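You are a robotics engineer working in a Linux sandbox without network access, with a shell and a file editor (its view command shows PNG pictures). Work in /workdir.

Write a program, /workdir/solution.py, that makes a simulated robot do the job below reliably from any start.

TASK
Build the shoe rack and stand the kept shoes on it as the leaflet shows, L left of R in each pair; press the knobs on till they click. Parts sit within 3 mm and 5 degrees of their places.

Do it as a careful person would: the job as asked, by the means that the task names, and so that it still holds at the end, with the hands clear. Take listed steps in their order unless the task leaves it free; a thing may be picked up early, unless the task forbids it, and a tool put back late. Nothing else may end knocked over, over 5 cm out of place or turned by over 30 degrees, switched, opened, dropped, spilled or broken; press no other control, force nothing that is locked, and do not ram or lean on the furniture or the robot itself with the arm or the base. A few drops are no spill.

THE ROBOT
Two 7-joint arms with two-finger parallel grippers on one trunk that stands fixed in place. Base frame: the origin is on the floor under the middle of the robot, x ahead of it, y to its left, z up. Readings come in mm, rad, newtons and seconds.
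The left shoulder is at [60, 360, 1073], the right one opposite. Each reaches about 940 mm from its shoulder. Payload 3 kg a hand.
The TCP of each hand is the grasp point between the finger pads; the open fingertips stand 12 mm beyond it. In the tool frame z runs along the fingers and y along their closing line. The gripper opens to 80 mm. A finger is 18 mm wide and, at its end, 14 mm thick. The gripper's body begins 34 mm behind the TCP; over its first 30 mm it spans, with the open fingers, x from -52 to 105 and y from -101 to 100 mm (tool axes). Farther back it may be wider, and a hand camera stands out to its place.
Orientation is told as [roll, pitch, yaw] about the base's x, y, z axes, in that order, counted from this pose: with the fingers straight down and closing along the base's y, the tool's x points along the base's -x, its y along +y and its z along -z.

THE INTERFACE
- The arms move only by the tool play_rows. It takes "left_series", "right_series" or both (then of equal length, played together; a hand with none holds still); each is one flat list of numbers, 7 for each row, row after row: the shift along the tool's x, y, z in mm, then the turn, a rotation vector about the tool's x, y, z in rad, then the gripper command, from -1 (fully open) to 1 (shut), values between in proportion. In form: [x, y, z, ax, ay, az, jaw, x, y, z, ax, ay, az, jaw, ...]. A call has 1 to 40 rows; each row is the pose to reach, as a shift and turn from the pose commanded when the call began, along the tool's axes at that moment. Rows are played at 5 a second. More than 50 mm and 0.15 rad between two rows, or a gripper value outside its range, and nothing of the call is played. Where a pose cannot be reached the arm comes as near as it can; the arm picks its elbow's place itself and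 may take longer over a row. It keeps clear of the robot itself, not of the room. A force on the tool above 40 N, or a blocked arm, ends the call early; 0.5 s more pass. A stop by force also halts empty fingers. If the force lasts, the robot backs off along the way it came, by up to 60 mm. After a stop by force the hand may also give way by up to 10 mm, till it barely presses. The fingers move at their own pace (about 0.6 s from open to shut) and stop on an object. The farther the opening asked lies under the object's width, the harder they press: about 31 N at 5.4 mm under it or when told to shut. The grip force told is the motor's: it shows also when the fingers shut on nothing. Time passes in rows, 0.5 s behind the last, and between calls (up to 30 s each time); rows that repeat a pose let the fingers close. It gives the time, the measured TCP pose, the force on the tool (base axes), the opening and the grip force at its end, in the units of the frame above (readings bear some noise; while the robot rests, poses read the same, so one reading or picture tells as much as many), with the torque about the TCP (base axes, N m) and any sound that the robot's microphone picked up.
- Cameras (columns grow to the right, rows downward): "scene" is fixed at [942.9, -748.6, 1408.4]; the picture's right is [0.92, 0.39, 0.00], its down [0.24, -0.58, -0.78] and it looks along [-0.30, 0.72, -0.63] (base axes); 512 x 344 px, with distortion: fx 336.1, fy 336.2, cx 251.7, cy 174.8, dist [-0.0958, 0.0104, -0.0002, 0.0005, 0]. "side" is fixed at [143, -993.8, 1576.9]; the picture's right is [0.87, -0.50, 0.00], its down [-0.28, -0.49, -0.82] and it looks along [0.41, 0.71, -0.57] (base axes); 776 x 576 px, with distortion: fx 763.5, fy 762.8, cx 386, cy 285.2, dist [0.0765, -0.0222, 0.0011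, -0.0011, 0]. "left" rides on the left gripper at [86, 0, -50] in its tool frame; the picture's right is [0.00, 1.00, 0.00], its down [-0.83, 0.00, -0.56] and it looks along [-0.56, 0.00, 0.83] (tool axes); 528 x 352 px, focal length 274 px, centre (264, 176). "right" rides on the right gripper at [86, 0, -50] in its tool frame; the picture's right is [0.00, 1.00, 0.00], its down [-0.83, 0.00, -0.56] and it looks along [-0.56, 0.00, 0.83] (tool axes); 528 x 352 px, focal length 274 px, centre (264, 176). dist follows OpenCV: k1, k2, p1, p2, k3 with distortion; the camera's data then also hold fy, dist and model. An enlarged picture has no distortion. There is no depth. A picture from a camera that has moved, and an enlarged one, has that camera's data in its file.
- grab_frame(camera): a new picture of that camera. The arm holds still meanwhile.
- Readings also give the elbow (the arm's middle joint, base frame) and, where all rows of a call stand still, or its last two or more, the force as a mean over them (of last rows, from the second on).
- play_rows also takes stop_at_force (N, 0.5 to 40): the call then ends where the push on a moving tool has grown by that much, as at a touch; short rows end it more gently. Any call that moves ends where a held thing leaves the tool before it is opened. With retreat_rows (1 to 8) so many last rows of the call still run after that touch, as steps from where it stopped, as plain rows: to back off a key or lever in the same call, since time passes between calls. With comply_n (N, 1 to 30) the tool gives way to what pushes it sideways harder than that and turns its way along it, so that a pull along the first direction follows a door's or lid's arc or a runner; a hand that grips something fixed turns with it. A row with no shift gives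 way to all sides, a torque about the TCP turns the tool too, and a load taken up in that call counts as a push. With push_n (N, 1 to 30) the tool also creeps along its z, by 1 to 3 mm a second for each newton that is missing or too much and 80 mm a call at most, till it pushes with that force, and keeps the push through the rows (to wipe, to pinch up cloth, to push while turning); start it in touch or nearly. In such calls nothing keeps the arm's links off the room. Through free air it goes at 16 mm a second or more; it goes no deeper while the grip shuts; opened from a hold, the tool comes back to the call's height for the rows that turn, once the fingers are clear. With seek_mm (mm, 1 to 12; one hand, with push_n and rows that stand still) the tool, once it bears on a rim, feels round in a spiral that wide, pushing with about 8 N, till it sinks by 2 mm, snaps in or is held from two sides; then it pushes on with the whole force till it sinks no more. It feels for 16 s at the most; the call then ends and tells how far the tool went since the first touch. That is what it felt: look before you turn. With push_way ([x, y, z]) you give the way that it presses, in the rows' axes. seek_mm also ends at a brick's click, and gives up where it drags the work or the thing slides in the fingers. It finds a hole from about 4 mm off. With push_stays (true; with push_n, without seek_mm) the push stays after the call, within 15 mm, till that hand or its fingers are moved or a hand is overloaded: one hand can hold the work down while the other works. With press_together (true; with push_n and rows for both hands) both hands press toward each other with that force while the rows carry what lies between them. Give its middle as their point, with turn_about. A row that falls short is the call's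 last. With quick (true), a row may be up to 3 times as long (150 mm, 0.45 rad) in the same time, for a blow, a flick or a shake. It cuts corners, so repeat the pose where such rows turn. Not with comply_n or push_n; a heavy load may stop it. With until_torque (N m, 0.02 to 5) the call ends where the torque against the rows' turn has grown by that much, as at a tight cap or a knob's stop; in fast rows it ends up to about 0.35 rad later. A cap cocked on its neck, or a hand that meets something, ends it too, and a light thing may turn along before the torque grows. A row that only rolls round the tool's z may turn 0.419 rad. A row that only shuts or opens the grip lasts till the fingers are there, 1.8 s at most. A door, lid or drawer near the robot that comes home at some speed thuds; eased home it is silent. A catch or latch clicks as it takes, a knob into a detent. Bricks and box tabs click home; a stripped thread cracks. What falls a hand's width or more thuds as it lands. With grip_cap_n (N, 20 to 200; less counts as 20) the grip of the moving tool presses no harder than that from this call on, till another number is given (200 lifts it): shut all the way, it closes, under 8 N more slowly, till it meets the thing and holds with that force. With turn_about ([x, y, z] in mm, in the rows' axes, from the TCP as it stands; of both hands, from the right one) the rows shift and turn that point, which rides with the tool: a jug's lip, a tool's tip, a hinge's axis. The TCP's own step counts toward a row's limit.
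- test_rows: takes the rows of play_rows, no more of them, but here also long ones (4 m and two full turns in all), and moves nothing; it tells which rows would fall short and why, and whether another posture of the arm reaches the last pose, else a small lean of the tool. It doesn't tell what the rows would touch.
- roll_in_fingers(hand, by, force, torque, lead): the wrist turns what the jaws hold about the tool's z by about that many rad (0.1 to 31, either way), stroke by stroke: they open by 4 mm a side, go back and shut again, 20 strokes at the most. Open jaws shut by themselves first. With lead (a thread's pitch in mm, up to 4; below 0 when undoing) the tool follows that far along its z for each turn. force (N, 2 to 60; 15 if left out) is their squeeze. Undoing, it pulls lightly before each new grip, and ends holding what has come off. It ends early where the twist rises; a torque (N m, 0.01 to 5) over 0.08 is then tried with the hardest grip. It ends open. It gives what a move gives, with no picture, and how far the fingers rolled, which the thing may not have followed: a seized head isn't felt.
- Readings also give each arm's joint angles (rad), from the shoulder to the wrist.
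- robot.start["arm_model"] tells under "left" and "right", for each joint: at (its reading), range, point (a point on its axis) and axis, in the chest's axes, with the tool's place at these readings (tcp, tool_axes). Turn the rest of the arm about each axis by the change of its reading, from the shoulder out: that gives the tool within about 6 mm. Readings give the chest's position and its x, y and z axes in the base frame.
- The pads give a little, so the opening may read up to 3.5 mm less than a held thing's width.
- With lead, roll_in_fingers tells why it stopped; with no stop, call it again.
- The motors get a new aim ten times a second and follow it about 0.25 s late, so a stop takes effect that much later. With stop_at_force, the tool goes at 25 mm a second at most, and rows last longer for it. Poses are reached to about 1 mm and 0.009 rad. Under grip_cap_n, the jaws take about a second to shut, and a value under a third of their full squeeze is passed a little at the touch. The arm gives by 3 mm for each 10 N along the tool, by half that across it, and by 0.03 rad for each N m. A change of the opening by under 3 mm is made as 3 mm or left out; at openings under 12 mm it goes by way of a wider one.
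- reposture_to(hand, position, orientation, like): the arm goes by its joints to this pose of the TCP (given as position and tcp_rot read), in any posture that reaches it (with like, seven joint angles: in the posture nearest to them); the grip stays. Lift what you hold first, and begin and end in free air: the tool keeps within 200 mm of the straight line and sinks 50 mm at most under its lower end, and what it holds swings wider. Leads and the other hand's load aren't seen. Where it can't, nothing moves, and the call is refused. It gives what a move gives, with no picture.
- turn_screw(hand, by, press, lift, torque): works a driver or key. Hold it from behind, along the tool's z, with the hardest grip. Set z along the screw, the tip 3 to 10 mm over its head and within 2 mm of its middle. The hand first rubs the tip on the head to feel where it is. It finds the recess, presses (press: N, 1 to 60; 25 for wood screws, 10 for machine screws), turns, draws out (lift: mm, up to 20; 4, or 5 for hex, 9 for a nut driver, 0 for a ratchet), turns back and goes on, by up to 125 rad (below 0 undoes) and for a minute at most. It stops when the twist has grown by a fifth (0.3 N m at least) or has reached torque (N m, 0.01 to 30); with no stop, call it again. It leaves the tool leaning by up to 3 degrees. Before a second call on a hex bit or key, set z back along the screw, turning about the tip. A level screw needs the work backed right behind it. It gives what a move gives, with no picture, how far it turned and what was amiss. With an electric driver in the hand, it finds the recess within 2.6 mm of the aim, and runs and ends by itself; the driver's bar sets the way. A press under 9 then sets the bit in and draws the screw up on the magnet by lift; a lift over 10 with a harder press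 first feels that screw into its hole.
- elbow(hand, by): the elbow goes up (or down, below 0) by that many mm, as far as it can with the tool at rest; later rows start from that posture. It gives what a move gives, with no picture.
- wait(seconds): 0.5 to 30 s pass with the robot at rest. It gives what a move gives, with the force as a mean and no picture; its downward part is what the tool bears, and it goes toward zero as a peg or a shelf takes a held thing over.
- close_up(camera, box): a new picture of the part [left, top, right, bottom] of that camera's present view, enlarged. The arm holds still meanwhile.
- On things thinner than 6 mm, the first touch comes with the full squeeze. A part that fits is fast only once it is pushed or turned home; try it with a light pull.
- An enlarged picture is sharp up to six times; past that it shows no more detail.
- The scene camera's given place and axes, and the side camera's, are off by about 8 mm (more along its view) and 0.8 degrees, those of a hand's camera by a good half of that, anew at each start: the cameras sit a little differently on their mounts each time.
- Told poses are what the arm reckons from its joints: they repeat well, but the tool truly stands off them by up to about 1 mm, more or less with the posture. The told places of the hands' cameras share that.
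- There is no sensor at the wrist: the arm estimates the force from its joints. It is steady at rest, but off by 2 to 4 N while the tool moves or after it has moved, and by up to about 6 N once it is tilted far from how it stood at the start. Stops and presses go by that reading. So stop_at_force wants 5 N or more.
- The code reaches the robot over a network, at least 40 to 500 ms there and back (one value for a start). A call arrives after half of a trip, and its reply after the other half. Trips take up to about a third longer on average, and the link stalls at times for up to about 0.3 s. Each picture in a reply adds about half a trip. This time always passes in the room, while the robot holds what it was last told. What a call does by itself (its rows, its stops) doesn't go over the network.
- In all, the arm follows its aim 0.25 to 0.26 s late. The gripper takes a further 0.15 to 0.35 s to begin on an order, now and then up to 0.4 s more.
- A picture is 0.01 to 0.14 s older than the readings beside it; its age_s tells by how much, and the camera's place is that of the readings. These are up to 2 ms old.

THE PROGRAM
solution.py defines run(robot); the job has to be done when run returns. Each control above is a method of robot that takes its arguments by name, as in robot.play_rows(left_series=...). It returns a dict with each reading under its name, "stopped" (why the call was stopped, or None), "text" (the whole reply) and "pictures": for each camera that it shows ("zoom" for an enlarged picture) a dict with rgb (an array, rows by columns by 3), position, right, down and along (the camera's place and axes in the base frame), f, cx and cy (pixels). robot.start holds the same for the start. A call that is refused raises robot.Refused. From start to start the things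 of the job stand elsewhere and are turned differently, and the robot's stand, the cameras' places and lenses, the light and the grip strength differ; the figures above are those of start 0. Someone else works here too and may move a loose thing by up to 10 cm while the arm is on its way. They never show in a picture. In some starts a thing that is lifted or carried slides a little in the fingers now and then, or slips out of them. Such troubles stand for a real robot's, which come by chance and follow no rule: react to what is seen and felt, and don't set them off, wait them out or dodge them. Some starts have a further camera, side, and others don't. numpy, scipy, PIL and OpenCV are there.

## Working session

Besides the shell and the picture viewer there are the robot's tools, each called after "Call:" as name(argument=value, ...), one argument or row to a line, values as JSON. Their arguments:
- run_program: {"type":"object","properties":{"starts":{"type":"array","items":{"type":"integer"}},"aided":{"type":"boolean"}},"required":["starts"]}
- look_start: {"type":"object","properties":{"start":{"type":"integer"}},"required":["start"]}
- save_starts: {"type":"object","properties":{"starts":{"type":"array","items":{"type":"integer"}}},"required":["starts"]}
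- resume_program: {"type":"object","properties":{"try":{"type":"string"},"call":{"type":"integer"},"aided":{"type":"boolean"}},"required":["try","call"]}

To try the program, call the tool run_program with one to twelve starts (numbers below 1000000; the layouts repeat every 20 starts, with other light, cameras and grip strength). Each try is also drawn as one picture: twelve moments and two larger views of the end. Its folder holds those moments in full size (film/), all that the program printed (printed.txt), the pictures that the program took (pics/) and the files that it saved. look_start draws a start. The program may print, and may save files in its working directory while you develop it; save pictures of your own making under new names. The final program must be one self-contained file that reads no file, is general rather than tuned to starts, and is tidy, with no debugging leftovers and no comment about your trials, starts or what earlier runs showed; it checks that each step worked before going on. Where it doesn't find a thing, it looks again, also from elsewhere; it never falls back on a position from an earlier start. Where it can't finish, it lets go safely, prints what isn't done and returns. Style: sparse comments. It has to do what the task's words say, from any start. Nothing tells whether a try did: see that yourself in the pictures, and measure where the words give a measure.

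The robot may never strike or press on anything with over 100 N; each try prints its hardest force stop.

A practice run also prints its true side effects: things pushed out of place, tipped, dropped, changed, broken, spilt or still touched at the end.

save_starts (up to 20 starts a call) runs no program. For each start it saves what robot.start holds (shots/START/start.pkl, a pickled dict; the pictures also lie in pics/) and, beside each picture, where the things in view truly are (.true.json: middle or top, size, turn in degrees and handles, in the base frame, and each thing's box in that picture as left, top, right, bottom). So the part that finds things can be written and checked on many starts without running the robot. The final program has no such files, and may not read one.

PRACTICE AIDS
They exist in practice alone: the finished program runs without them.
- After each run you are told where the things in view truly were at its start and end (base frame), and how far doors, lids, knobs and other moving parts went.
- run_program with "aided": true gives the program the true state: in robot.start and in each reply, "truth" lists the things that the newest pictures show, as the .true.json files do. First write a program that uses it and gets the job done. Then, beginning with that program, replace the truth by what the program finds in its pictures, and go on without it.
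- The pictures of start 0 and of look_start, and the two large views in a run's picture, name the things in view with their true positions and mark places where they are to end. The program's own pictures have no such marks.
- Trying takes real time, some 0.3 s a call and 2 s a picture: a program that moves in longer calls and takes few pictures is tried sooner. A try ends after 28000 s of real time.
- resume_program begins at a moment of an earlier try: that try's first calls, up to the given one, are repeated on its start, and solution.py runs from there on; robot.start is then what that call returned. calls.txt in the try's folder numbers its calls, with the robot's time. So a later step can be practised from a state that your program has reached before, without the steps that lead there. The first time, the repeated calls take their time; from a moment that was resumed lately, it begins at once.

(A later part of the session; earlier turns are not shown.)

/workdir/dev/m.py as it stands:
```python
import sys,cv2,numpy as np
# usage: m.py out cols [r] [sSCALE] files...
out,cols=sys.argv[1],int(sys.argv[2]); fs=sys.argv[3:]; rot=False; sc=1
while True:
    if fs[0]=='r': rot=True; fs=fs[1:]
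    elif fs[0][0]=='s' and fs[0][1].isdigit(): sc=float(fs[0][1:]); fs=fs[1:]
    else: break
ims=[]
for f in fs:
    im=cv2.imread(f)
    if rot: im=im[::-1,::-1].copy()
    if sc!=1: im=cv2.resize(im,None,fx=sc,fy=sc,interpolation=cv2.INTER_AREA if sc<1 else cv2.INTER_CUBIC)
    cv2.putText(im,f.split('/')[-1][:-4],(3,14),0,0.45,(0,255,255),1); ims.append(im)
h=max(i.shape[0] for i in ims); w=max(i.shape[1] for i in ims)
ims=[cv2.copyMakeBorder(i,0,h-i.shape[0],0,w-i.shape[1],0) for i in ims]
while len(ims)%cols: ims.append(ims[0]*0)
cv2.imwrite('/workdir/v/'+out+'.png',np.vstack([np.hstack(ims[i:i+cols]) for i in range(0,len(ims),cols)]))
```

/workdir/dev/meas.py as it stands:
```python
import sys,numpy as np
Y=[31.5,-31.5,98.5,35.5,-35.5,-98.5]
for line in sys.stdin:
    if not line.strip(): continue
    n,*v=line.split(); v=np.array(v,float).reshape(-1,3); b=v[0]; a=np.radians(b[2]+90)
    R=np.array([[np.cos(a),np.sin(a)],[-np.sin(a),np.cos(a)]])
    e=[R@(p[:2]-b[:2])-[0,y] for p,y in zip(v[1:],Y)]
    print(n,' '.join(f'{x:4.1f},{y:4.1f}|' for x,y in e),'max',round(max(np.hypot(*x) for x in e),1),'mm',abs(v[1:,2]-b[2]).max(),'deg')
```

Call:
run_program(
  starts=[184,185,186,187,188,189,190,191,192,193,194,195],
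)

```text
start 184: the program ran to its end; ended at 947 s after 390 calls; force stops 0; side effects: none; picture: runs/044_start184/film.png
truly, at the start (base frame, mm): shoe rack base middle [699.0, 68.0, 757.0], turned -90.0 degrees; slatted rack shelf middle [710.0, 480.0, 751.0], turned 105.0 degrees; rack post middle [544.0, 280.0, 823.0], turned -88.0 degrees; rack post middle [619.0, 283.0, 823.0], turned -88.0 degrees; rack post middle [694.0, 285.0, 823.0], turned -88.0 degrees; rack post middle [769.0, 288.0, 823.0], turned -88.0 degrees; toddler boot middle [745.0, -344.0, 784.0], turned -86.0 degrees; toddler boot middle [584.0, -176.0, 784.0], turned -93.0 degrees; toddler strap shoe middle [583.0, -260.0, 767.0], turned -87.0 degrees; toddler strap shoe middle [746.0, -177.0, 767.0], turned -92.0 degrees; toddler trainer middle [583.0, -343.0, 774.0], turned -94.0 degrees; toddler trainer middle [745.0, -260.0, 774.0], turned -88.0 degrees; rack knob middle [548.0, 122.0, 756.0], turned 90.0 degrees; rack knob middle [548.0, 68.0, 756.0], turned 90.0 degrees; rack knob middle [547.0, 14.0, 756.0], turned 90.0 degrees; rack knob middle [547.0, -40.0, 756.0], turned 90.0 degrees
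truly, at the end (base frame, mm): shoe rack base middle [699.0, 68.0, 757.0], turned -90.0 degrees; slatted rack shelf middle [699.0, 68.0, 890.0], turned 0.0 degrees; rack post middle [768.0, -78.0, 835.0], turned -90.0 degrees; rack post middle [767.0, 216.0, 835.0], turned -180.0 degrees; rack post middle [632.0, -78.0, 835.0], turned -180.0 degrees; rack post middle [631.0, 215.0, 835.0], turned -90.0 degrees; toddler boot middle [698.0, 99.0, 801.0], turned -89.0 degrees; toddler boot middle [698.0, 37.0, 801.0], turned -90.0 degrees; toddler strap shoe middle [700.0, 166.0, 911.0], turned -90.0 degrees; toddler strap shoe middle [700.0, 103.0, 911.0], turned -90.0 degrees; toddler trainer middle [701.0, 32.0, 918.0], turned -92.0 degrees; toddler trainer middle [699.0, -29.0, 918.0], turned -90.0 degrees; rack knob middle [767.0, 216.0, 914.0], turned 2.0 degrees; rack knob middle [632.0, -78.0, 914.0], turned -9.0 degrees; rack knob middle [631.0, 215.0, 914.0], turned 23.0 degrees; rack knob middle [768.0, -78.0, 914.0], turned 121.0 degrees
Trouble: stopped in row 7 (left hand): the held thing left the tool; the commanded pose is now the measured one
Trouble: the fingers met something over the knob

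start 185: the program ran to its end; ended at 826 s after 407 calls; force stops 0; side effects: none; picture: runs/044_start185/film.png
truly, at the start (base frame, mm): shoe rack base middle [685.0, 49.0, 757.0], turned -89.0 degrees; slatted rack shelf middle [676.0, 472.0, 751.0], turned -114.0 degrees; rack post middle [490.0, 287.0, 823.0], turned -90.0 degrees; rack post middle [565.0, 287.0, 823.0], turned -90.0 degrees; rack post middle [640.0, 287.0, 823.0], turned -90.0 degrees; rack post middle [715.0, 287.0, 823.0], turned -90.0 degrees; toddler boot middle [669.0, -345.0, 784.0], turned -85.0 degrees; toddler boot middle [504.0, -181.0, 784.0], turned -92.0 degrees; toddler strap shoe middle [506.0, -265.0, 767.0], turned -86.0 degrees; toddler strap shoe middle [666.0, -179.0, 767.0], turned -91.0 degrees; toddler trainer middle [507.0, -348.0, 774.0], turned -93.0 degrees; toddler trainer middle [668.0, -262.0, 774.0], turned -87.0 degrees; rack knob middle [502.0, 147.0, 756.0], turned 88.0 degrees; rack knob middle [500.0, 93.0, 756.0], turned 88.0 degrees; rack knob middle [498.0, 39.0, 756.0], turned 88.0 degrees; rack knob middle [495.0, -15.0, 756.0], turned 88.0 degrees
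truly, at the end (base frame, mm): shoe rack base middle [685.0, 49.0, 757.0], turned -89.0 degrees; slatted rack shelf middle [685.0, 49.0, 890.0], turned -179.0 degrees; rack post middle [756.0, -97.0, 835.0], turned -89.0 degrees; rack post middle [752.0, 197.0, 835.0], turned -178.0 degrees; rack post middle [620.0, -99.0, 835.0], turned 180.0 degrees; rack post middle [616.0, 195.0, 835.0], turned -88.0 degrees; toddler boot middle [685.0, 80.0, 801.0], turned -89.0 degrees; toddler boot middle [686.0, 18.0, 801.0], turned -89.0 degrees; toddler strap shoe middle [685.0, 147.0, 911.0], turned -89.0 degrees; toddler strap shoe middle [684.0, 85.0, 911.0], turned -89.0 degrees; toddler trainer middle [686.0, 14.0, 918.0], turned -89.0 degrees; toddler trainer middle [686.0, -49.0, 918.0], turned -89.0 degrees; rack knob middle [752.0, 197.0, 914.0], turned 62.0 degrees; rack knob middle [616.0, 195.0, 914.0], turned 80.0 degrees; rack knob middle [620.0, -99.0, 914.0], turned 84.0 degrees; rack knob middle [756.0, -97.0, 914.0], turned 61.0 degrees

start 186: the program ran to its end; ended at 965 s after 431 calls; force stops 0; side effects: none; picture: runs/044_start186/film.png
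truly, at the start (base frame, mm): shoe rack base middle [586.0, 100.0, 757.0], turned -91.0 degrees; slatted rack shelf middle [521.0, 492.0, 751.0], turned -100.0 degrees; rack post middle [417.0, 333.0, 823.0], turned -94.0 degrees; rack post middle [492.0, 329.0, 823.0], turned -94.0 degrees; rack post middle [567.0, 324.0, 823.0], turned -94.0 degrees; rack post middle [642.0, 319.0, 823.0], turned -94.0 degrees; toddler boot middle [587.0, -299.0, 784.0], turned -88.0 degrees; toddler boot middle [430.0, -128.0, 784.0], turned -95.0 degrees; toddler strap shoe middle [427.0, -212.0, 767.0], turned -89.0 degrees; toddler strap shoe middle [592.0, -132.0, 767.0], turned -94.0 degrees; toddler trainer middle [425.0, -294.0, 774.0], turned -96.0 degrees; toddler trainer middle [589.0, -215.0, 774.0], turned -90.0 degrees; rack knob middle [430.0, 200.0, 756.0], turned 81.0 degrees; rack knob middle [422.0, 146.0, 756.0], turned 81.0 degrees; rack knob middle [414.0, 93.0, 756.0], turned 81.0 degrees; rack knob middle [405.0, 40.0, 756.0], turned 81.0 degrees
truly, at the end (base frame, mm): shoe rack base middle [586.0, 100.0, 757.0], turned -91.0 degrees; slatted rack shelf middle [585.0, 100.0, 890.0], turned 179.0 degrees; rack post middle [651.0, -48.0, 835.0], turned 179.0 degrees; rack post middle [657.0, 245.0, 835.0], turned 179.0 degrees; rack post middle [515.0, -46.0, 835.0], turned 179.0 degrees; rack post middle [521.0, 248.0, 835.0], turned -91.0 degrees; toddler boot middle [587.0, 130.0, 801.0], turned -91.0 degrees; toddler boot middle [586.0, 67.0, 801.0], turned -91.0 degrees; toddler strap shoe middle [587.0, 197.0, 911.0], turned -91.0 degrees; toddler strap shoe middle [585.0, 135.0, 911.0], turned -90.0 degrees; toddler trainer middle [585.0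, 63.0, 918.0], turned -90.0 degrees; toddler trainer middle [584.0, 1.0, 918.0], turned -91.0 degrees; rack knob middle [657.0, 245.0, 914.0], turned 19.0 degrees; rack knob middle [521.0, 248.0, 914.0], turned 62.0 degrees; rack knob middle [515.0, -46.0, 914.0], turned 21.0 degrees; rack knob middle [651.0, -48.0, 914.0], turned 29.0 degrees

start 187: the program ran to its end; ended at 920 s after 375 calls; force stops 0; side effects: none; picture: runs/044_start187/film.png
truly, at the start (base frame, mm): shoe rack base middle [672.0, 49.0, 757.0], turned -89.0 degrees; slatted rack shelf middle [654.0, 493.0, 751.0], turned 118.0 degrees; rack post middle [511.0, 268.0, 823.0], turned -87.0 degrees; rack post middle [586.0, 273.0, 823.0], turned -87.0 degrees; rack post middle [661.0, 277.0, 823.0], turned -87.0 degrees; rack post middle [735.0, 281.0, 823.0], turned -87.0 degrees; toddler boot middle [689.0, -353.0, 784.0], turned -86.0 degrees; toddler boot middle [527.0, -186.0, 784.0], turned -93.0 degrees; toddler strap shoe middle [527.0, -270.0, 767.0], turned -87.0 degrees; toddler strap shoe middle [689.0, -186.0, 767.0], turned -92.0 degrees; toddler trainer middle [527.0, -353.0, 774.0], turned -94.0 degrees; toddler trainer middle [689.0, -269.0, 774.0], turned -88.0 degrees; rack knob middle [517.0, 159.0, 756.0], turned 86.0 degrees; rack knob middle [513.0, 105.0, 756.0], turned 86.0 degrees; rack knob middle [509.0, 51.0, 756.0], turned 86.0 degrees; rack knob middle [505.0, -3.0, 756.0], turned 86.0 degrees
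truly, at the end (base frame, mm): shoe rack base middle [672.0, 49.0, 757.0], turned -89.0 degrees; slatted rack shelf middle [672.0, 49.0, 890.0], turned 1.0 degrees; rack post middle [742.0, -96.0, 835.0], turned -89.0 degrees; rack post middle [738.0, 197.0, 835.0], turned -180.0 degrees; rack post middle [606.0, -99.0, 835.0], turned -179.0 degrees; rack post middle [602.0, 195.0, 835.0], turned -89.0 degrees; toddler boot middle [670.0, 80.0, 801.0], turned -89.0 degrees; toddler boot middle [672.0, 17.0, 801.0], turned -89.0 degrees; toddler strap shoe middle [672.0, 148.0, 911.0], turned -89.0 degrees; toddler strap shoe middle [672.0, 85.0, 911.0], turned -88.0 degrees; toddler trainer middle [673.0, 15.0, 918.0], turned -89.0 degrees; toddler trainer middle [674.0, -49.0, 918.0], turned -90.0 degrees; rack knob middle [738.0, 197.0, 914.0], turned 24.0 degrees; rack knob middle [602.0, 195.0, 914.0], turned 31.0 degrees; rack knob middle [606.0, -99.0, 914.0], turned 30.0 degrees; rack knob middle [742.0, -96.0, 914.0], turned 118.0 degrees
Trouble: stopped in row 7 (right hand): the held thing left the tool; the commanded pose is now the measured one

start 188: the program ran to its end; ended at 1086 s after 431 calls; force stops 0; side effects: none; picture: runs/044_start188/film.png
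truly, at the start (base frame, mm): shoe rack base middle [712.0, 105.0, 757.0], turned -84.0 degrees; slatted rack shelf middle [677.0, 522.0, 751.0], turned 105.0 degrees; rack post middle [532.0, 326.0, 823.0], turned -89.0 degrees; rack post middle [607.0, 327.0, 823.0], turned -89.0 degrees; rack post middle [682.0, 328.0, 823.0], turned -89.0 degrees; rack post middle [757.0, 329.0, 823.0], turned -89.0 degrees; toddler boot middle [739.0, -303.0, 784.0], turned -86.0 degrees; toddler boot middle [577.0, -136.0, 784.0], turned -93.0 degrees; toddler strap shoe middle [577.0, -220.0, 767.0], turned -87.0 degrees; toddler strap shoe middle [739.0, -136.0, 767.0], turned -92.0 degrees; toddler trainer middle [577.0, -303.0, 774.0], turned -94.0 degrees; toddler trainer middle [739.0, -219.0, 774.0], turned -88.0 degrees; rack knob middle [529.0, 146.0, 756.0], turned 87.0 degrees; rack knob middle [526.0, 92.0, 756.0], turned 87.0 degrees; rack knob middle [524.0, 38.0, 756.0], turned 87.0 degrees; rack knob middle [521.0, -16.0, 756.0], turned 87.0 degrees
truly, at the end (base frame, mm): shoe rack base middle [712.0, 105.0, 757.0], turned -84.0 degrees; slatted rack shelf middle [712.0, 105.0, 890.0], turned 6.0 degrees; rack post middle [796.0, -34.0, 835.0], turned -84.0 degrees; rack post middle [763.0, 259.0, 835.0], turned -173.0 degrees; rack post middle [661.0, -49.0, 835.0], turned -174.0 degrees; rack post middle [628.0, 243.0, 835.0], turned -83.0 degrees; toddler boot middle [709.0, 135.0, 801.0], turned -84.0 degrees; toddler boot middle [716.0, 73.0, 801.0], turned -84.0 degrees; toddler strap shoe middle [702.0, 202.0, 911.0], turned -84.0 degrees; toddler strap shoe middle [708.0, 140.0, 911.0], turned -84.0 degrees; toddler trainer middle [716.0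, 69.0, 918.0], turned -85.0 degrees; toddler trainer middle [724.0, 7.0, 918.0], turned -84.0 degrees; rack knob middle [763.0, 259.0, 914.0], turned 66.0 degrees; rack knob middle [628.0, 243.0, 914.0], turned 156.0 degrees; rack knob middle [661.0, -49.0, 914.0], turned 88.0 degrees; rack knob middle [796.0, -34.0, 914.0], turned 61.0 degrees
Trouble: the boot L is not where it was
Trouble: stopped in row 8 (right hand): the held thing left the tool; the commanded pose is now the measured one

start 189: the program ran to its end; ended at 915 s after 379 calls; force stops 0; side effects: none; picture: runs/044_start189/film.png
truly, at the start (base frame, mm): shoe rack base middle [705.0, 58.0, 757.0], turned -96.0 degrees; slatted rack shelf middle [610.0, 502.0, 751.0], turned 29.0 degrees; rack post middle [552.0, 276.0, 823.0], turned -90.0 degrees; rack post middle [627.0, 276.0, 823.0], turned -90.0 degrees; rack post middle [702.0, 276.0, 823.0], turned -90.0 degrees; rack post middle [777.0, 275.0, 823.0], turned -90.0 degrees; toddler boot middle [738.0, -353.0, 784.0], turned -88.0 degrees; toddler boot middle [582.0, -181.0, 784.0], turned -95.0 degrees; toddler strap shoe middle [579.0, -264.0, 767.0], turned -89.0 degrees; toddler strap shoe middle [744.0, -186.0, 767.0], turned -94.0 degrees; toddler trainer middle [576.0, -347.0, 774.0], turned -96.0 degrees; toddler trainer middle [741.0, -269.0, 774.0], turned -90.0 degrees; rack knob middle [517.0, 110.0, 756.0], turned 87.0 degrees; rack knob middle [515.0, 56.0, 756.0], turned 87.0 degrees; rack knob middle [512.0, 2.0, 756.0], turned 87.0 degrees; rack knob middle [509.0, -52.0, 756.0], turned 87.0 degrees
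truly, at the end (base frame, mm): shoe rack base middle [705.0, 58.0, 757.0], turned -96.0 degrees; slatted rack shelf middle [705.0, 58.0, 890.0], turned -6.0 degrees; rack post middle [757.0, -95.0, 835.0], turned -96.0 degrees; rack post middle [789.0, 197.0, 835.0], turned 174.0 degrees; rack post middle [622.0, -81.0, 835.0], turned 173.0 degrees; rack post middle [654.0, 212.0, 835.0], turned -96.0 degrees; toddler boot middle [708.0, 89.0, 801.0], turned -96.0 degrees; toddler boot middle [701.0, 27.0, 801.0], turned -96.0 degrees; toddler strap shoe middle [716.0, 155.0, 911.0], turned -97.0 degrees; toddler strap shoe middle [710.0, 93.0, 911.0], turned -96.0 degrees; toddler trainer middle [701.0, 22.0, 918.0], turned -96.0 degrees; toddler trainer middle [695.0, -40.0, 918.0], turned -97.0 degrees; rack knob middle [789.0, 197.0, 914.0], turned 88.0 degrees; rack knob middle [654.0, 212.0, 914.0], turned 117.0 degrees; rack knob middle [622.0, -81.0, 914.0], turned 52.0 degrees; rack knob middle [757.0, -95.0, 914.0], turned 112.0 degrees
Trouble: the post did not go into its socket
Trouble: the fingers missed the knob

start 190: the program ran to its end; ended at 920 s after 423 calls; force stops 0; side effects: none; picture: runs/044_start190/film.png
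truly, at the start (base frame, mm): shoe rack base middle [705.0, 48.0, 757.0], turned -90.0 degrees; slatted rack shelf middle [648.0, 498.0, 751.0], turned -15.0 degrees; rack post middle [560.0, 262.0, 823.0], turned -88.0 degrees; rack post middle [635.0, 264.0, 823.0], turned -88.0 degrees; rack post middle [710.0, 266.0, 823.0], turned -88.0 degrees; rack post middle [785.0, 268.0, 823.0], turned -88.0 degrees; toddler boot middle [739.0, -353.0, 784.0], turned -86.0 degrees; toddler boot middle [577.0, -186.0, 784.0], turned -93.0 degrees; toddler strap shoe middle [577.0, -270.0, 767.0], turned -87.0 degrees; toddler strap shoe middle [739.0, -186.0, 767.0], turned -92.0 degrees; toddler trainer middle [577.0, -353.0, 774.0], turned -94.0 degrees; toddler trainer middle [739.0, -269.0, 774.0], turned -88.0 degrees; rack knob middle [529.0, 84.0, 756.0], turned 92.0 degrees; rack knob middle [531.0, 30.0, 756.0], turned 92.0 degrees; rack knob middle [532.0, -24.0, 756.0], turned 92.0 degrees; rack knob middle [534.0, -78.0, 756.0], turned 92.0 degrees
truly, at the end (base frame, mm): shoe rack base middle [705.0, 48.0, 757.0], turned -90.0 degrees; slatted rack shelf middle [704.0, 47.0, 890.0], turned 0.0 degrees; rack post middle [772.0, -100.0, 835.0], turned -91.0 degrees; rack post middle [774.0, 194.0, 835.0], turned 180.0 degrees; rack post middle [636.0, -99.0, 835.0], turned 180.0 degrees; rack post middle [638.0, 195.0, 835.0], turned -91.0 degrees; toddler boot middle [704.0, 79.0, 801.0], turned -90.0 degrees; toddler boot middle [705.0, 15.0, 801.0], turned -90.0 degrees; toddler strap shoe middle [706.0, 145.0, 911.0], turned -91.0 degrees; toddler strap shoe middle [705.0, 84.0, 911.0], turned -90.0 degrees; toddler trainer middle [705.0, 12.0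, 918.0], turned -90.0 degrees; toddler trainer middle [702.0, -51.0, 918.0], turned -91.0 degrees; rack knob middle [774.0, 194.0, 914.0], turned 63.0 degrees; rack knob middle [638.0, 195.0, 914.0], turned 68.0 degrees; rack knob middle [636.0, -99.0, 914.0], turned 30.0 degrees; rack knob middle [772.0, -100.0, 914.0], turned 118.0 degrees

start 191: the program ran to its end; ended at 1014 s after 445 calls; force stops 0; side effects: none; picture: runs/044_start191/film.png
truly, at the start (base frame, mm): shoe rack base middle [623.0, -57.0, 757.0], turned -96.0 degrees; slatted rack shelf middle [578.0, 340.0, 751.0], turned 98.0 degrees; rack post middle [438.0, 183.0, 823.0], turned -88.0 degrees; rack post middle [513.0, 186.0, 823.0], turned -88.0 degrees; rack post middle [588.0, 189.0, 823.0], turned -88.0 degrees; rack post middle [663.0, 193.0, 823.0], turned -88.0 degrees; toddler boot middle [626.0, -457.0, 784.0], turned -86.0 degrees; toddler boot middle [465.0, -289.0, 784.0], turned -93.0 degrees; toddler strap shoe middle [465.0, -373.0, 767.0], turned -87.0 degrees; toddler strap shoe middle [627.0, -290.0, 767.0], turned -92.0 degrees; toddler trainer middle [464.0, -456.0, 774.0], turned -94.0 degrees; toddler trainer middle [627.0, -373.0, 774.0], turned -88.0 degrees; rack knob middle [434.0, 15.0, 756.0], turned 88.0 degrees; rack knob middle [432.0, -39.0, 756.0], turned 88.0 degrees; rack knob middle [431.0, -93.0, 756.0], turned 88.0 degrees; rack knob middle [429.0, -147.0, 756.0], turned 88.0 degrees
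truly, at the end (base frame, mm): shoe rack base middle [623.0, -57.0, 757.0], turned -96.0 degrees; slatted rack shelf middle [623.0, -57.0, 890.0], turned -5.0 degrees; rack post middle [676.0, -210.0, 835.0], turned -96.0 degrees; rack post middle [705.0, 83.0, 835.0], turned -95.0 degrees; rack post middle [541.0, -196.0, 835.0], turned 174.0 degrees; rack post middle [569.0, 96.0, 835.0], turned -96.0 degrees; toddler boot middle [625.0, -26.0, 801.0], turned -95.0 degrees; toddler boot middle [620.0, -88.0, 801.0], turned -96.0 degrees; toddler strap shoe middle [633.0, 41.0, 911.0], turned -96.0 degrees; toddler strap shoe middle [626.0, -22.0, 911.0], turned -95.0 degrees; toddler trainer middle [620.0, -94.0, 918.0], turned -98.0 degrees; toddler trainer middle [614.0, -155.0, 918.0], turned -96.0 degrees; rack knob middle [705.0, 83.0, 914.0], turned 116.0 degrees; rack knob middle [569.0, 96.0, 914.0], turned 80.0 degrees; rack knob middle [541.0, -196.0, 914.0], turned 84.0 degrees; rack knob middle [676.0, -210.0, 914.0], turned 104.0 degrees
Trouble: stopped in row 6 (right hand): the held thing left the tool; the commanded pose is now the measured one
Trouble: the knob needs another grip where it is now
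Trouble: the shoe met something over its place
Trouble: the trainer R is not where it was

start 192: the program ran to its end; ended at 812 s after 378 calls; force stops 0; side effects: none; picture: runs/044_start192/film.png
truly, at the start (base frame, mm): shoe rack base middle [663.0, 105.0, 757.0], turned -85.0 degrees; slatted rack shelf middle [542.0, 540.0, 751.0], turned -165.0 degrees; rack post middle [494.0, 318.0, 823.0], turned -89.0 degrees; rack post middle [569.0, 319.0, 823.0], turned -89.0 degrees; rack post middle [644.0, 320.0, 823.0], turned -89.0 degrees; rack post middle [719.0, 320.0, 823.0], turned -89.0 degrees; toddler boot middle [695.0, -294.0, 784.0], turned -84.0 degrees; toddler boot middle [526.0, -134.0, 784.0], turned -91.0 degrees; toddler strap shoe middle [530.0, -218.0, 767.0], turned -85.0 degrees; toddler strap shoe middle [688.0, -127.0, 767.0], turned -90.0 degrees; toddler trainer middle [533.0, -301.0, 774.0], turned -92.0 degrees; toddler trainer middle [691.0, -210.0, 774.0], turned -86.0 degrees; rack knob middle [494.0, 145.0, 756.0], turned 81.0 degrees; rack knob middle [486.0, 92.0, 756.0], turned 81.0 degrees; rack knob middle [478.0, 38.0, 756.0], turned 81.0 degrees; rack knob middle [470.0, -15.0, 756.0], turned 81.0 degrees
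truly, at the end (base frame, mm): shoe rack base middle [663.0, 105.0, 757.0], turned -85.0 degrees; slatted rack shelf middle [663.0, 106.0, 890.0], turned -175.0 degrees; rack post middle [744.0, -34.0, 835.0], turned -175.0 degrees; rack post middle [718.0, 258.0, 835.0], turned -175.0 degrees; rack post middle [609.0, -47.0, 835.0], turned -175.0 degrees; rack post middle [582.0, 246.0, 835.0], turned -84.0 degrees; toddler boot middle [660.0, 136.0, 801.0], turned -85.0 degrees; toddler boot middle [665.0, 74.0, 801.0], turned -84.0 degrees; toddler strap shoe middle [656.0, 203.0, 911.0], turned -86.0 degrees; toddler strap shoe middle [661.0, 142.0, 911.0], turned -82.0 degrees; toddler trainer middle [667.0, 71.0, 918.0], turned -84.0 degrees; toddler trainer middle [672.0, 8.0, 918.0], turned -85.0 degrees; rack knob middle [718.0, 258.0, 914.0], turned 1.0 degrees; rack knob middle [582.0, 246.0, 914.0], turned 58.0 degrees; rack knob middle [609.0, -47.0, 914.0], turned 87.0 degrees; rack knob middle [744.0, -34.0, 914.0], turned 55.0 degrees

start 193: the program ran to its end; ended at 891 s after 412 calls; force stops 0; side effects: none; picture: runs/044_start193/film.png
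truly, at the start (base frame, mm): shoe rack base middle [703.0, 109.0, 757.0], turned -94.0 degrees; slatted rack shelf middle [700.0, 513.0, 751.0], turned -86.0 degrees; rack post middle [560.0, 325.0, 823.0], turned -92.0 degrees; rack post middle [635.0, 322.0, 823.0], turned -92.0 degrees; rack post middle [709.0, 320.0, 823.0], turned -92.0 degrees; rack post middle [784.0, 317.0, 823.0], turned -92.0 degrees; toddler boot middle [727.0, -303.0, 784.0], turned -85.0 degrees; toddler boot middle [563.0, -139.0, 784.0], turned -92.0 degrees; toddler strap shoe middle [564.0, -223.0, 767.0], turned -86.0 degrees; toddler strap shoe middle [725.0, -137.0, 767.0], turned -91.0 degrees; toddler trainer middle [565.0, -306.0, 774.0], turned -93.0 degrees; toddler trainer middle [726.0, -219.0, 774.0], turned -87.0 degrees; rack knob middle [523.0, 181.0, 756.0], turned 87.0 degrees; rack knob middle [521.0, 127.0, 756.0], turned 87.0 degrees; rack knob middle [518.0, 73.0, 756.0], turned 87.0 degrees; rack knob middle [515.0, 19.0, 756.0], turned 87.0 degrees
truly, at the end (base frame, mm): shoe rack base middle [703.0, 109.0, 757.0], turned -94.0 degrees; slatted rack shelf middle [704.0, 109.0, 890.0], turned 176.0 degrees; rack post middle [760.0, -43.0, 835.0], turned -95.0 degrees; rack post middle [783.0, 250.0, 835.0], turned 176.0 degrees; rack post middle [625.0, -33.0, 835.0], turned 176.0 degrees; rack post middle [647.0, 260.0, 835.0], turned -95.0 degrees; toddler boot middle [706.0, 139.0, 801.0], turned -94.0 degrees; toddler boot middle [700.0, 77.0, 801.0], turned -94.0 degrees; toddler strap shoe middle [711.0, 206.0, 911.0], turned -94.0 degrees; toddler strap shoe middle [706.0, 143.0, 911.0], turned -94.0 degrees; toddler trainer middle [701.0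, 72.0, 918.0], turned -93.0 degrees; toddler trainer middle [697.0, 11.0, 918.0], turned -94.0 degrees; rack knob middle [783.0, 250.0, 914.0], turned 81.0 degrees; rack knob middle [647.0, 260.0, 914.0], turned 64.0 degrees; rack knob middle [625.0, -33.0, 914.0], turned 41.0 degrees; rack knob middle [760.0, -43.0, 914.0], turned 93.0 degrees

start 194: the program ran to its end; ended at 771 s after 378 calls; force stops 0; side effects: none; picture: runs/044_start194/film.png
truly, at the start (base frame, mm): shoe rack base middle [604.0, 9.0, 757.0], turned -92.0 degrees; slatted rack shelf middle [554.0, 446.0, 751.0], turned 3.0 degrees; rack post middle [464.0, 237.0, 823.0], turned -93.0 degrees; rack post middle [539.0, 234.0, 823.0], turned -93.0 degrees; rack post middle [614.0, 230.0, 823.0], turned -93.0 degrees; rack post middle [689.0, 227.0, 823.0], turned -93.0 degrees; toddler boot middle [636.0, -401.0, 784.0], turned -84.0 degrees; toddler boot middle [468.0, -240.0, 784.0], turned -91.0 degrees; toddler strap shoe middle [471.0, -324.0, 767.0], turned -85.0 degrees; toddler strap shoe middle [630.0, -234.0, 767.0], turned -90.0 degrees; toddler trainer middle [474.0, -407.0, 774.0], turned -92.0 degrees; toddler trainer middle [633.0, -317.0, 774.0], turned -86.0 degrees; rack knob middle [444.0, 60.0, 756.0], turned 82.0 degrees; rack knob middle [436.0, 7.0, 756.0], turned 82.0 degrees; rack knob middle [429.0, -47.0, 756.0], turned 82.0 degrees; rack knob middle [422.0, -100.0, 756.0], turned 82.0 degrees
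truly, at the end (base frame, mm): shoe rack base middle [604.0, 9.0, 757.0], turned -92.0 degrees; slatted rack shelf middle [604.0, 9.0, 890.0], turned -2.0 degrees; rack post middle [666.0, -140.0, 835.0], turned 178.0 degrees; rack post middle [678.0, 153.0, 835.0], turned 179.0 degrees; rack post middle [530.0, -135.0, 835.0], turned 177.0 degrees; rack post middle [542.0, 159.0, 835.0], turned -92.0 degrees; toddler boot middle [604.0, 40.0, 801.0], turned -92.0 degrees; toddler boot middle [602.0, -24.0, 801.0], turned -92.0 degrees; toddler strap shoe middle [608.0, 107.0, 911.0], turned -93.0 degrees; toddler strap shoe middle [606.0, 45.0, 911.0], turned -92.0 degrees; toddler trainer middle [602.0, -26.0, 918.0], turned -92.0 degrees; toddler trainer middle [600.0, -90.0, 918.0], turned -93.0 degrees; rack knob middle [678.0, 153.0, 914.0], turned 55.0 degrees; rack knob middle [542.0, 159.0, 914.0], turned 156.0 degrees; rack knob middle [530.0, -135.0, 914.0], turned 100.0 degrees; rack knob middle [666.0, -140.0, 914.0], turned 112.0 degrees

start 195: the program ran to its end; ended at 832 s after 401 calls; force stops 0; side effects: none; picture: runs/044_start195/film.png
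truly, at the start (base frame, mm): shoe rack base middle [696.0, 69.0, 757.0], turned -91.0 degrees; slatted rack shelf middle [700.0, 446.0, 751.0], turned 98.0 degrees; rack post middle [563.0, 274.0, 823.0], turned -89.0 degrees; rack post middle [637.0, 276.0, 823.0], turned -89.0 degrees; rack post middle [712.0, 278.0, 823.0], turned -89.0 degrees; rack post middle [787.0, 279.0, 823.0], turned -89.0 degrees; toddler boot middle [723.0, -354.0, 784.0], turned -88.0 degrees; toddler boot middle [566.0, -182.0, 784.0], turned -95.0 degrees; toddler strap shoe middle [563.0, -265.0, 767.0], turned -89.0 degrees; toddler strap shoe middle [728.0, -187.0, 767.0], turned -94.0 degrees; toddler trainer middle [561.0, -348.0, 774.0], turned -96.0 degrees; toddler trainer middle [725.0, -270.0, 774.0], turned -90.0 degrees; rack knob middle [528.0, 138.0, 756.0], turned 96.0 degrees; rack knob middle [534.0, 84.0, 756.0], turned 96.0 degrees; rack knob middle [540.0, 30.0, 756.0], turned 96.0 degrees; rack knob middle [546.0, -23.0, 756.0], turned 96.0 degrees
truly, at the end (base frame, mm): shoe rack base middle [696.0, 69.0, 757.0], turned -91.0 degrees; slatted rack shelf middle [695.0, 69.0, 890.0], turned -1.0 degrees; rack post middle [762.0, -79.0, 835.0], turned -90.0 degrees; rack post middle [765.0, 215.0, 835.0], turned 179.0 degrees; rack post middle [626.0, -78.0, 835.0], turned 179.0 degrees; rack post middle [629.0, 217.0, 835.0], turned -91.0 degrees; toddler boot middle [697.0, 101.0, 801.0], turned -90.0 degrees; toddler boot middle [694.0, 37.0, 801.0], turned -91.0 degrees; toddler strap shoe middle [697.0, 167.0, 911.0], turned -90.0 degrees; toddler strap shoe middle [695.0, 104.0, 911.0], turned -90.0 degrees; toddler trainer middle [695.0, 35.0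, 918.0], turned -91.0 degrees; toddler trainer middle [695.0, -29.0, 918.0], turned -91.0 degrees; rack knob middle [765.0, 215.0, 914.0], turned 65.0 degrees; rack knob middle [629.0, 217.0, 914.0], turned 68.0 degrees; rack knob middle [626.0, -78.0, 914.0], turned 10.0 degrees; rack knob middle [762.0, -79.0, 914.0], turned 155.0 degrees
```

```bash
cd /workdir; cp solution.py dev/good_044.py; python dev/meas.py <<'E' | awk '{print $1, $(NF-3), $(NF-1)}' | tr '\n' ';'
184 699 68 -90 698 99 -89 698 37 -90 700 166 -90 700 103 -90 701 32 -92 699 -29 -90
185 685 49 -89 685 80 -89 686 18 -89 685 147 -89 684 85 -89 686 14 -89 686 -49 -89
186 586 100 -91 587 130 -91 586 67 -91 587 197 -91 585 135 -90 585 63 -90 584 1 -91
187 672 49 -89 670 80 -89 672 17 -89 672 148 -89 672 85 -88 673 15 -89 674 -49 -90
188 712 105 -84 709 135 -84 716 73 -84 702 202 -84 708 140 -84 716 69 -85 724 7 -84
189 705 58 -96 708 89 -96 701 27 -96 716 155 -97 710 93 -96 701 22 -96 695 -40 -97
190 705 48 -90 704 79 -90 705 15 -90 706 145 -91 705 84 -90 705 12 -90 702 -51 -91
191 623 -57 -96 625 -26 -95 620 -88 -96 633 41 -96 626 -22 -95 620 -94 -98 614 -155 -96
192 663 105 -85 660 136 -85 665 74 -84 656 203 -86 661 142 -82 667 71 -84 672 8 -85
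193 703 109 -94 706 139 -94 700 77 -94 711 206 -94 706 143 -94 701 72 -93 697 11 -94
194 604 9 -92 604 40 -92 602 -24 -92 608 107 -93 606 45 -92 602 -26 -92 600 -90 -93
195 696 69 -91 697 101 -90 694 37 -91 697 167 -90 695 104 -90 695 35 -91 695 -29 -91
190p 705 47.5 -90.39 704 79 -90 705 15 -90 706 145 -91 705 84 -90 705 12 -90 702 -51 -91
E
fs=""; for s in $(seq 184 195); do f=$(ls runs/044_start$s/pics/*zoom.png | tail -2 | head -1); python -c "
import cv2; im=cv2.imread('$f')[:230]; cv2.imwrite('v/e$s.png',im[::-1,::-1])"; fs="$fs v/e$s.png"; done; python dev/m.py a 3 $fs
```

```text
184 2.1 2.0;185 1.8 0.0;186 1.7 1.0;187 1.8 1.0;188 1.7 1.0;189 1.3 1.0;190 3.0 1.0;191 1.8 2.0;192 2.0 3.0;193 1.7 1.0;194 1.8 1.0;195 1.7 1.0;190p 2.3 0.6099999999999994;
```

View /workdir/v/a.png

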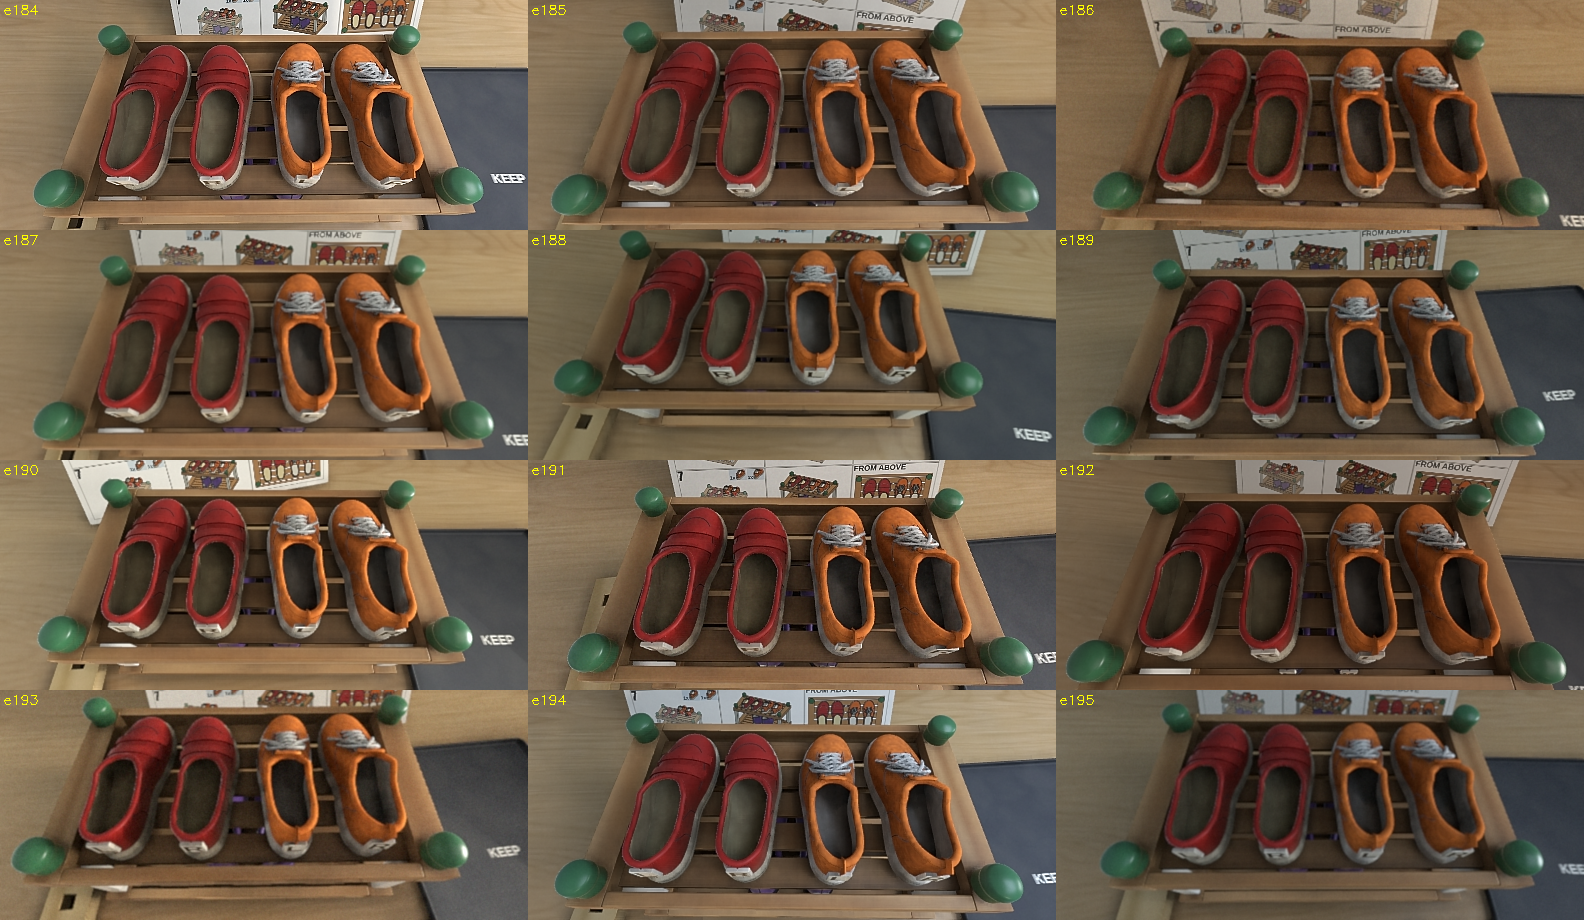

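```bash
cd /workdir && cmp solution.py runs/044_start184/solution.py && echo same; grep -c "Not done" runs/044_start*/printed.txt | cut -d: -f2 | tr '\n' ' '
```

```text
same
0 0 0 0 0 0 0 0 0 0 0 0 
```

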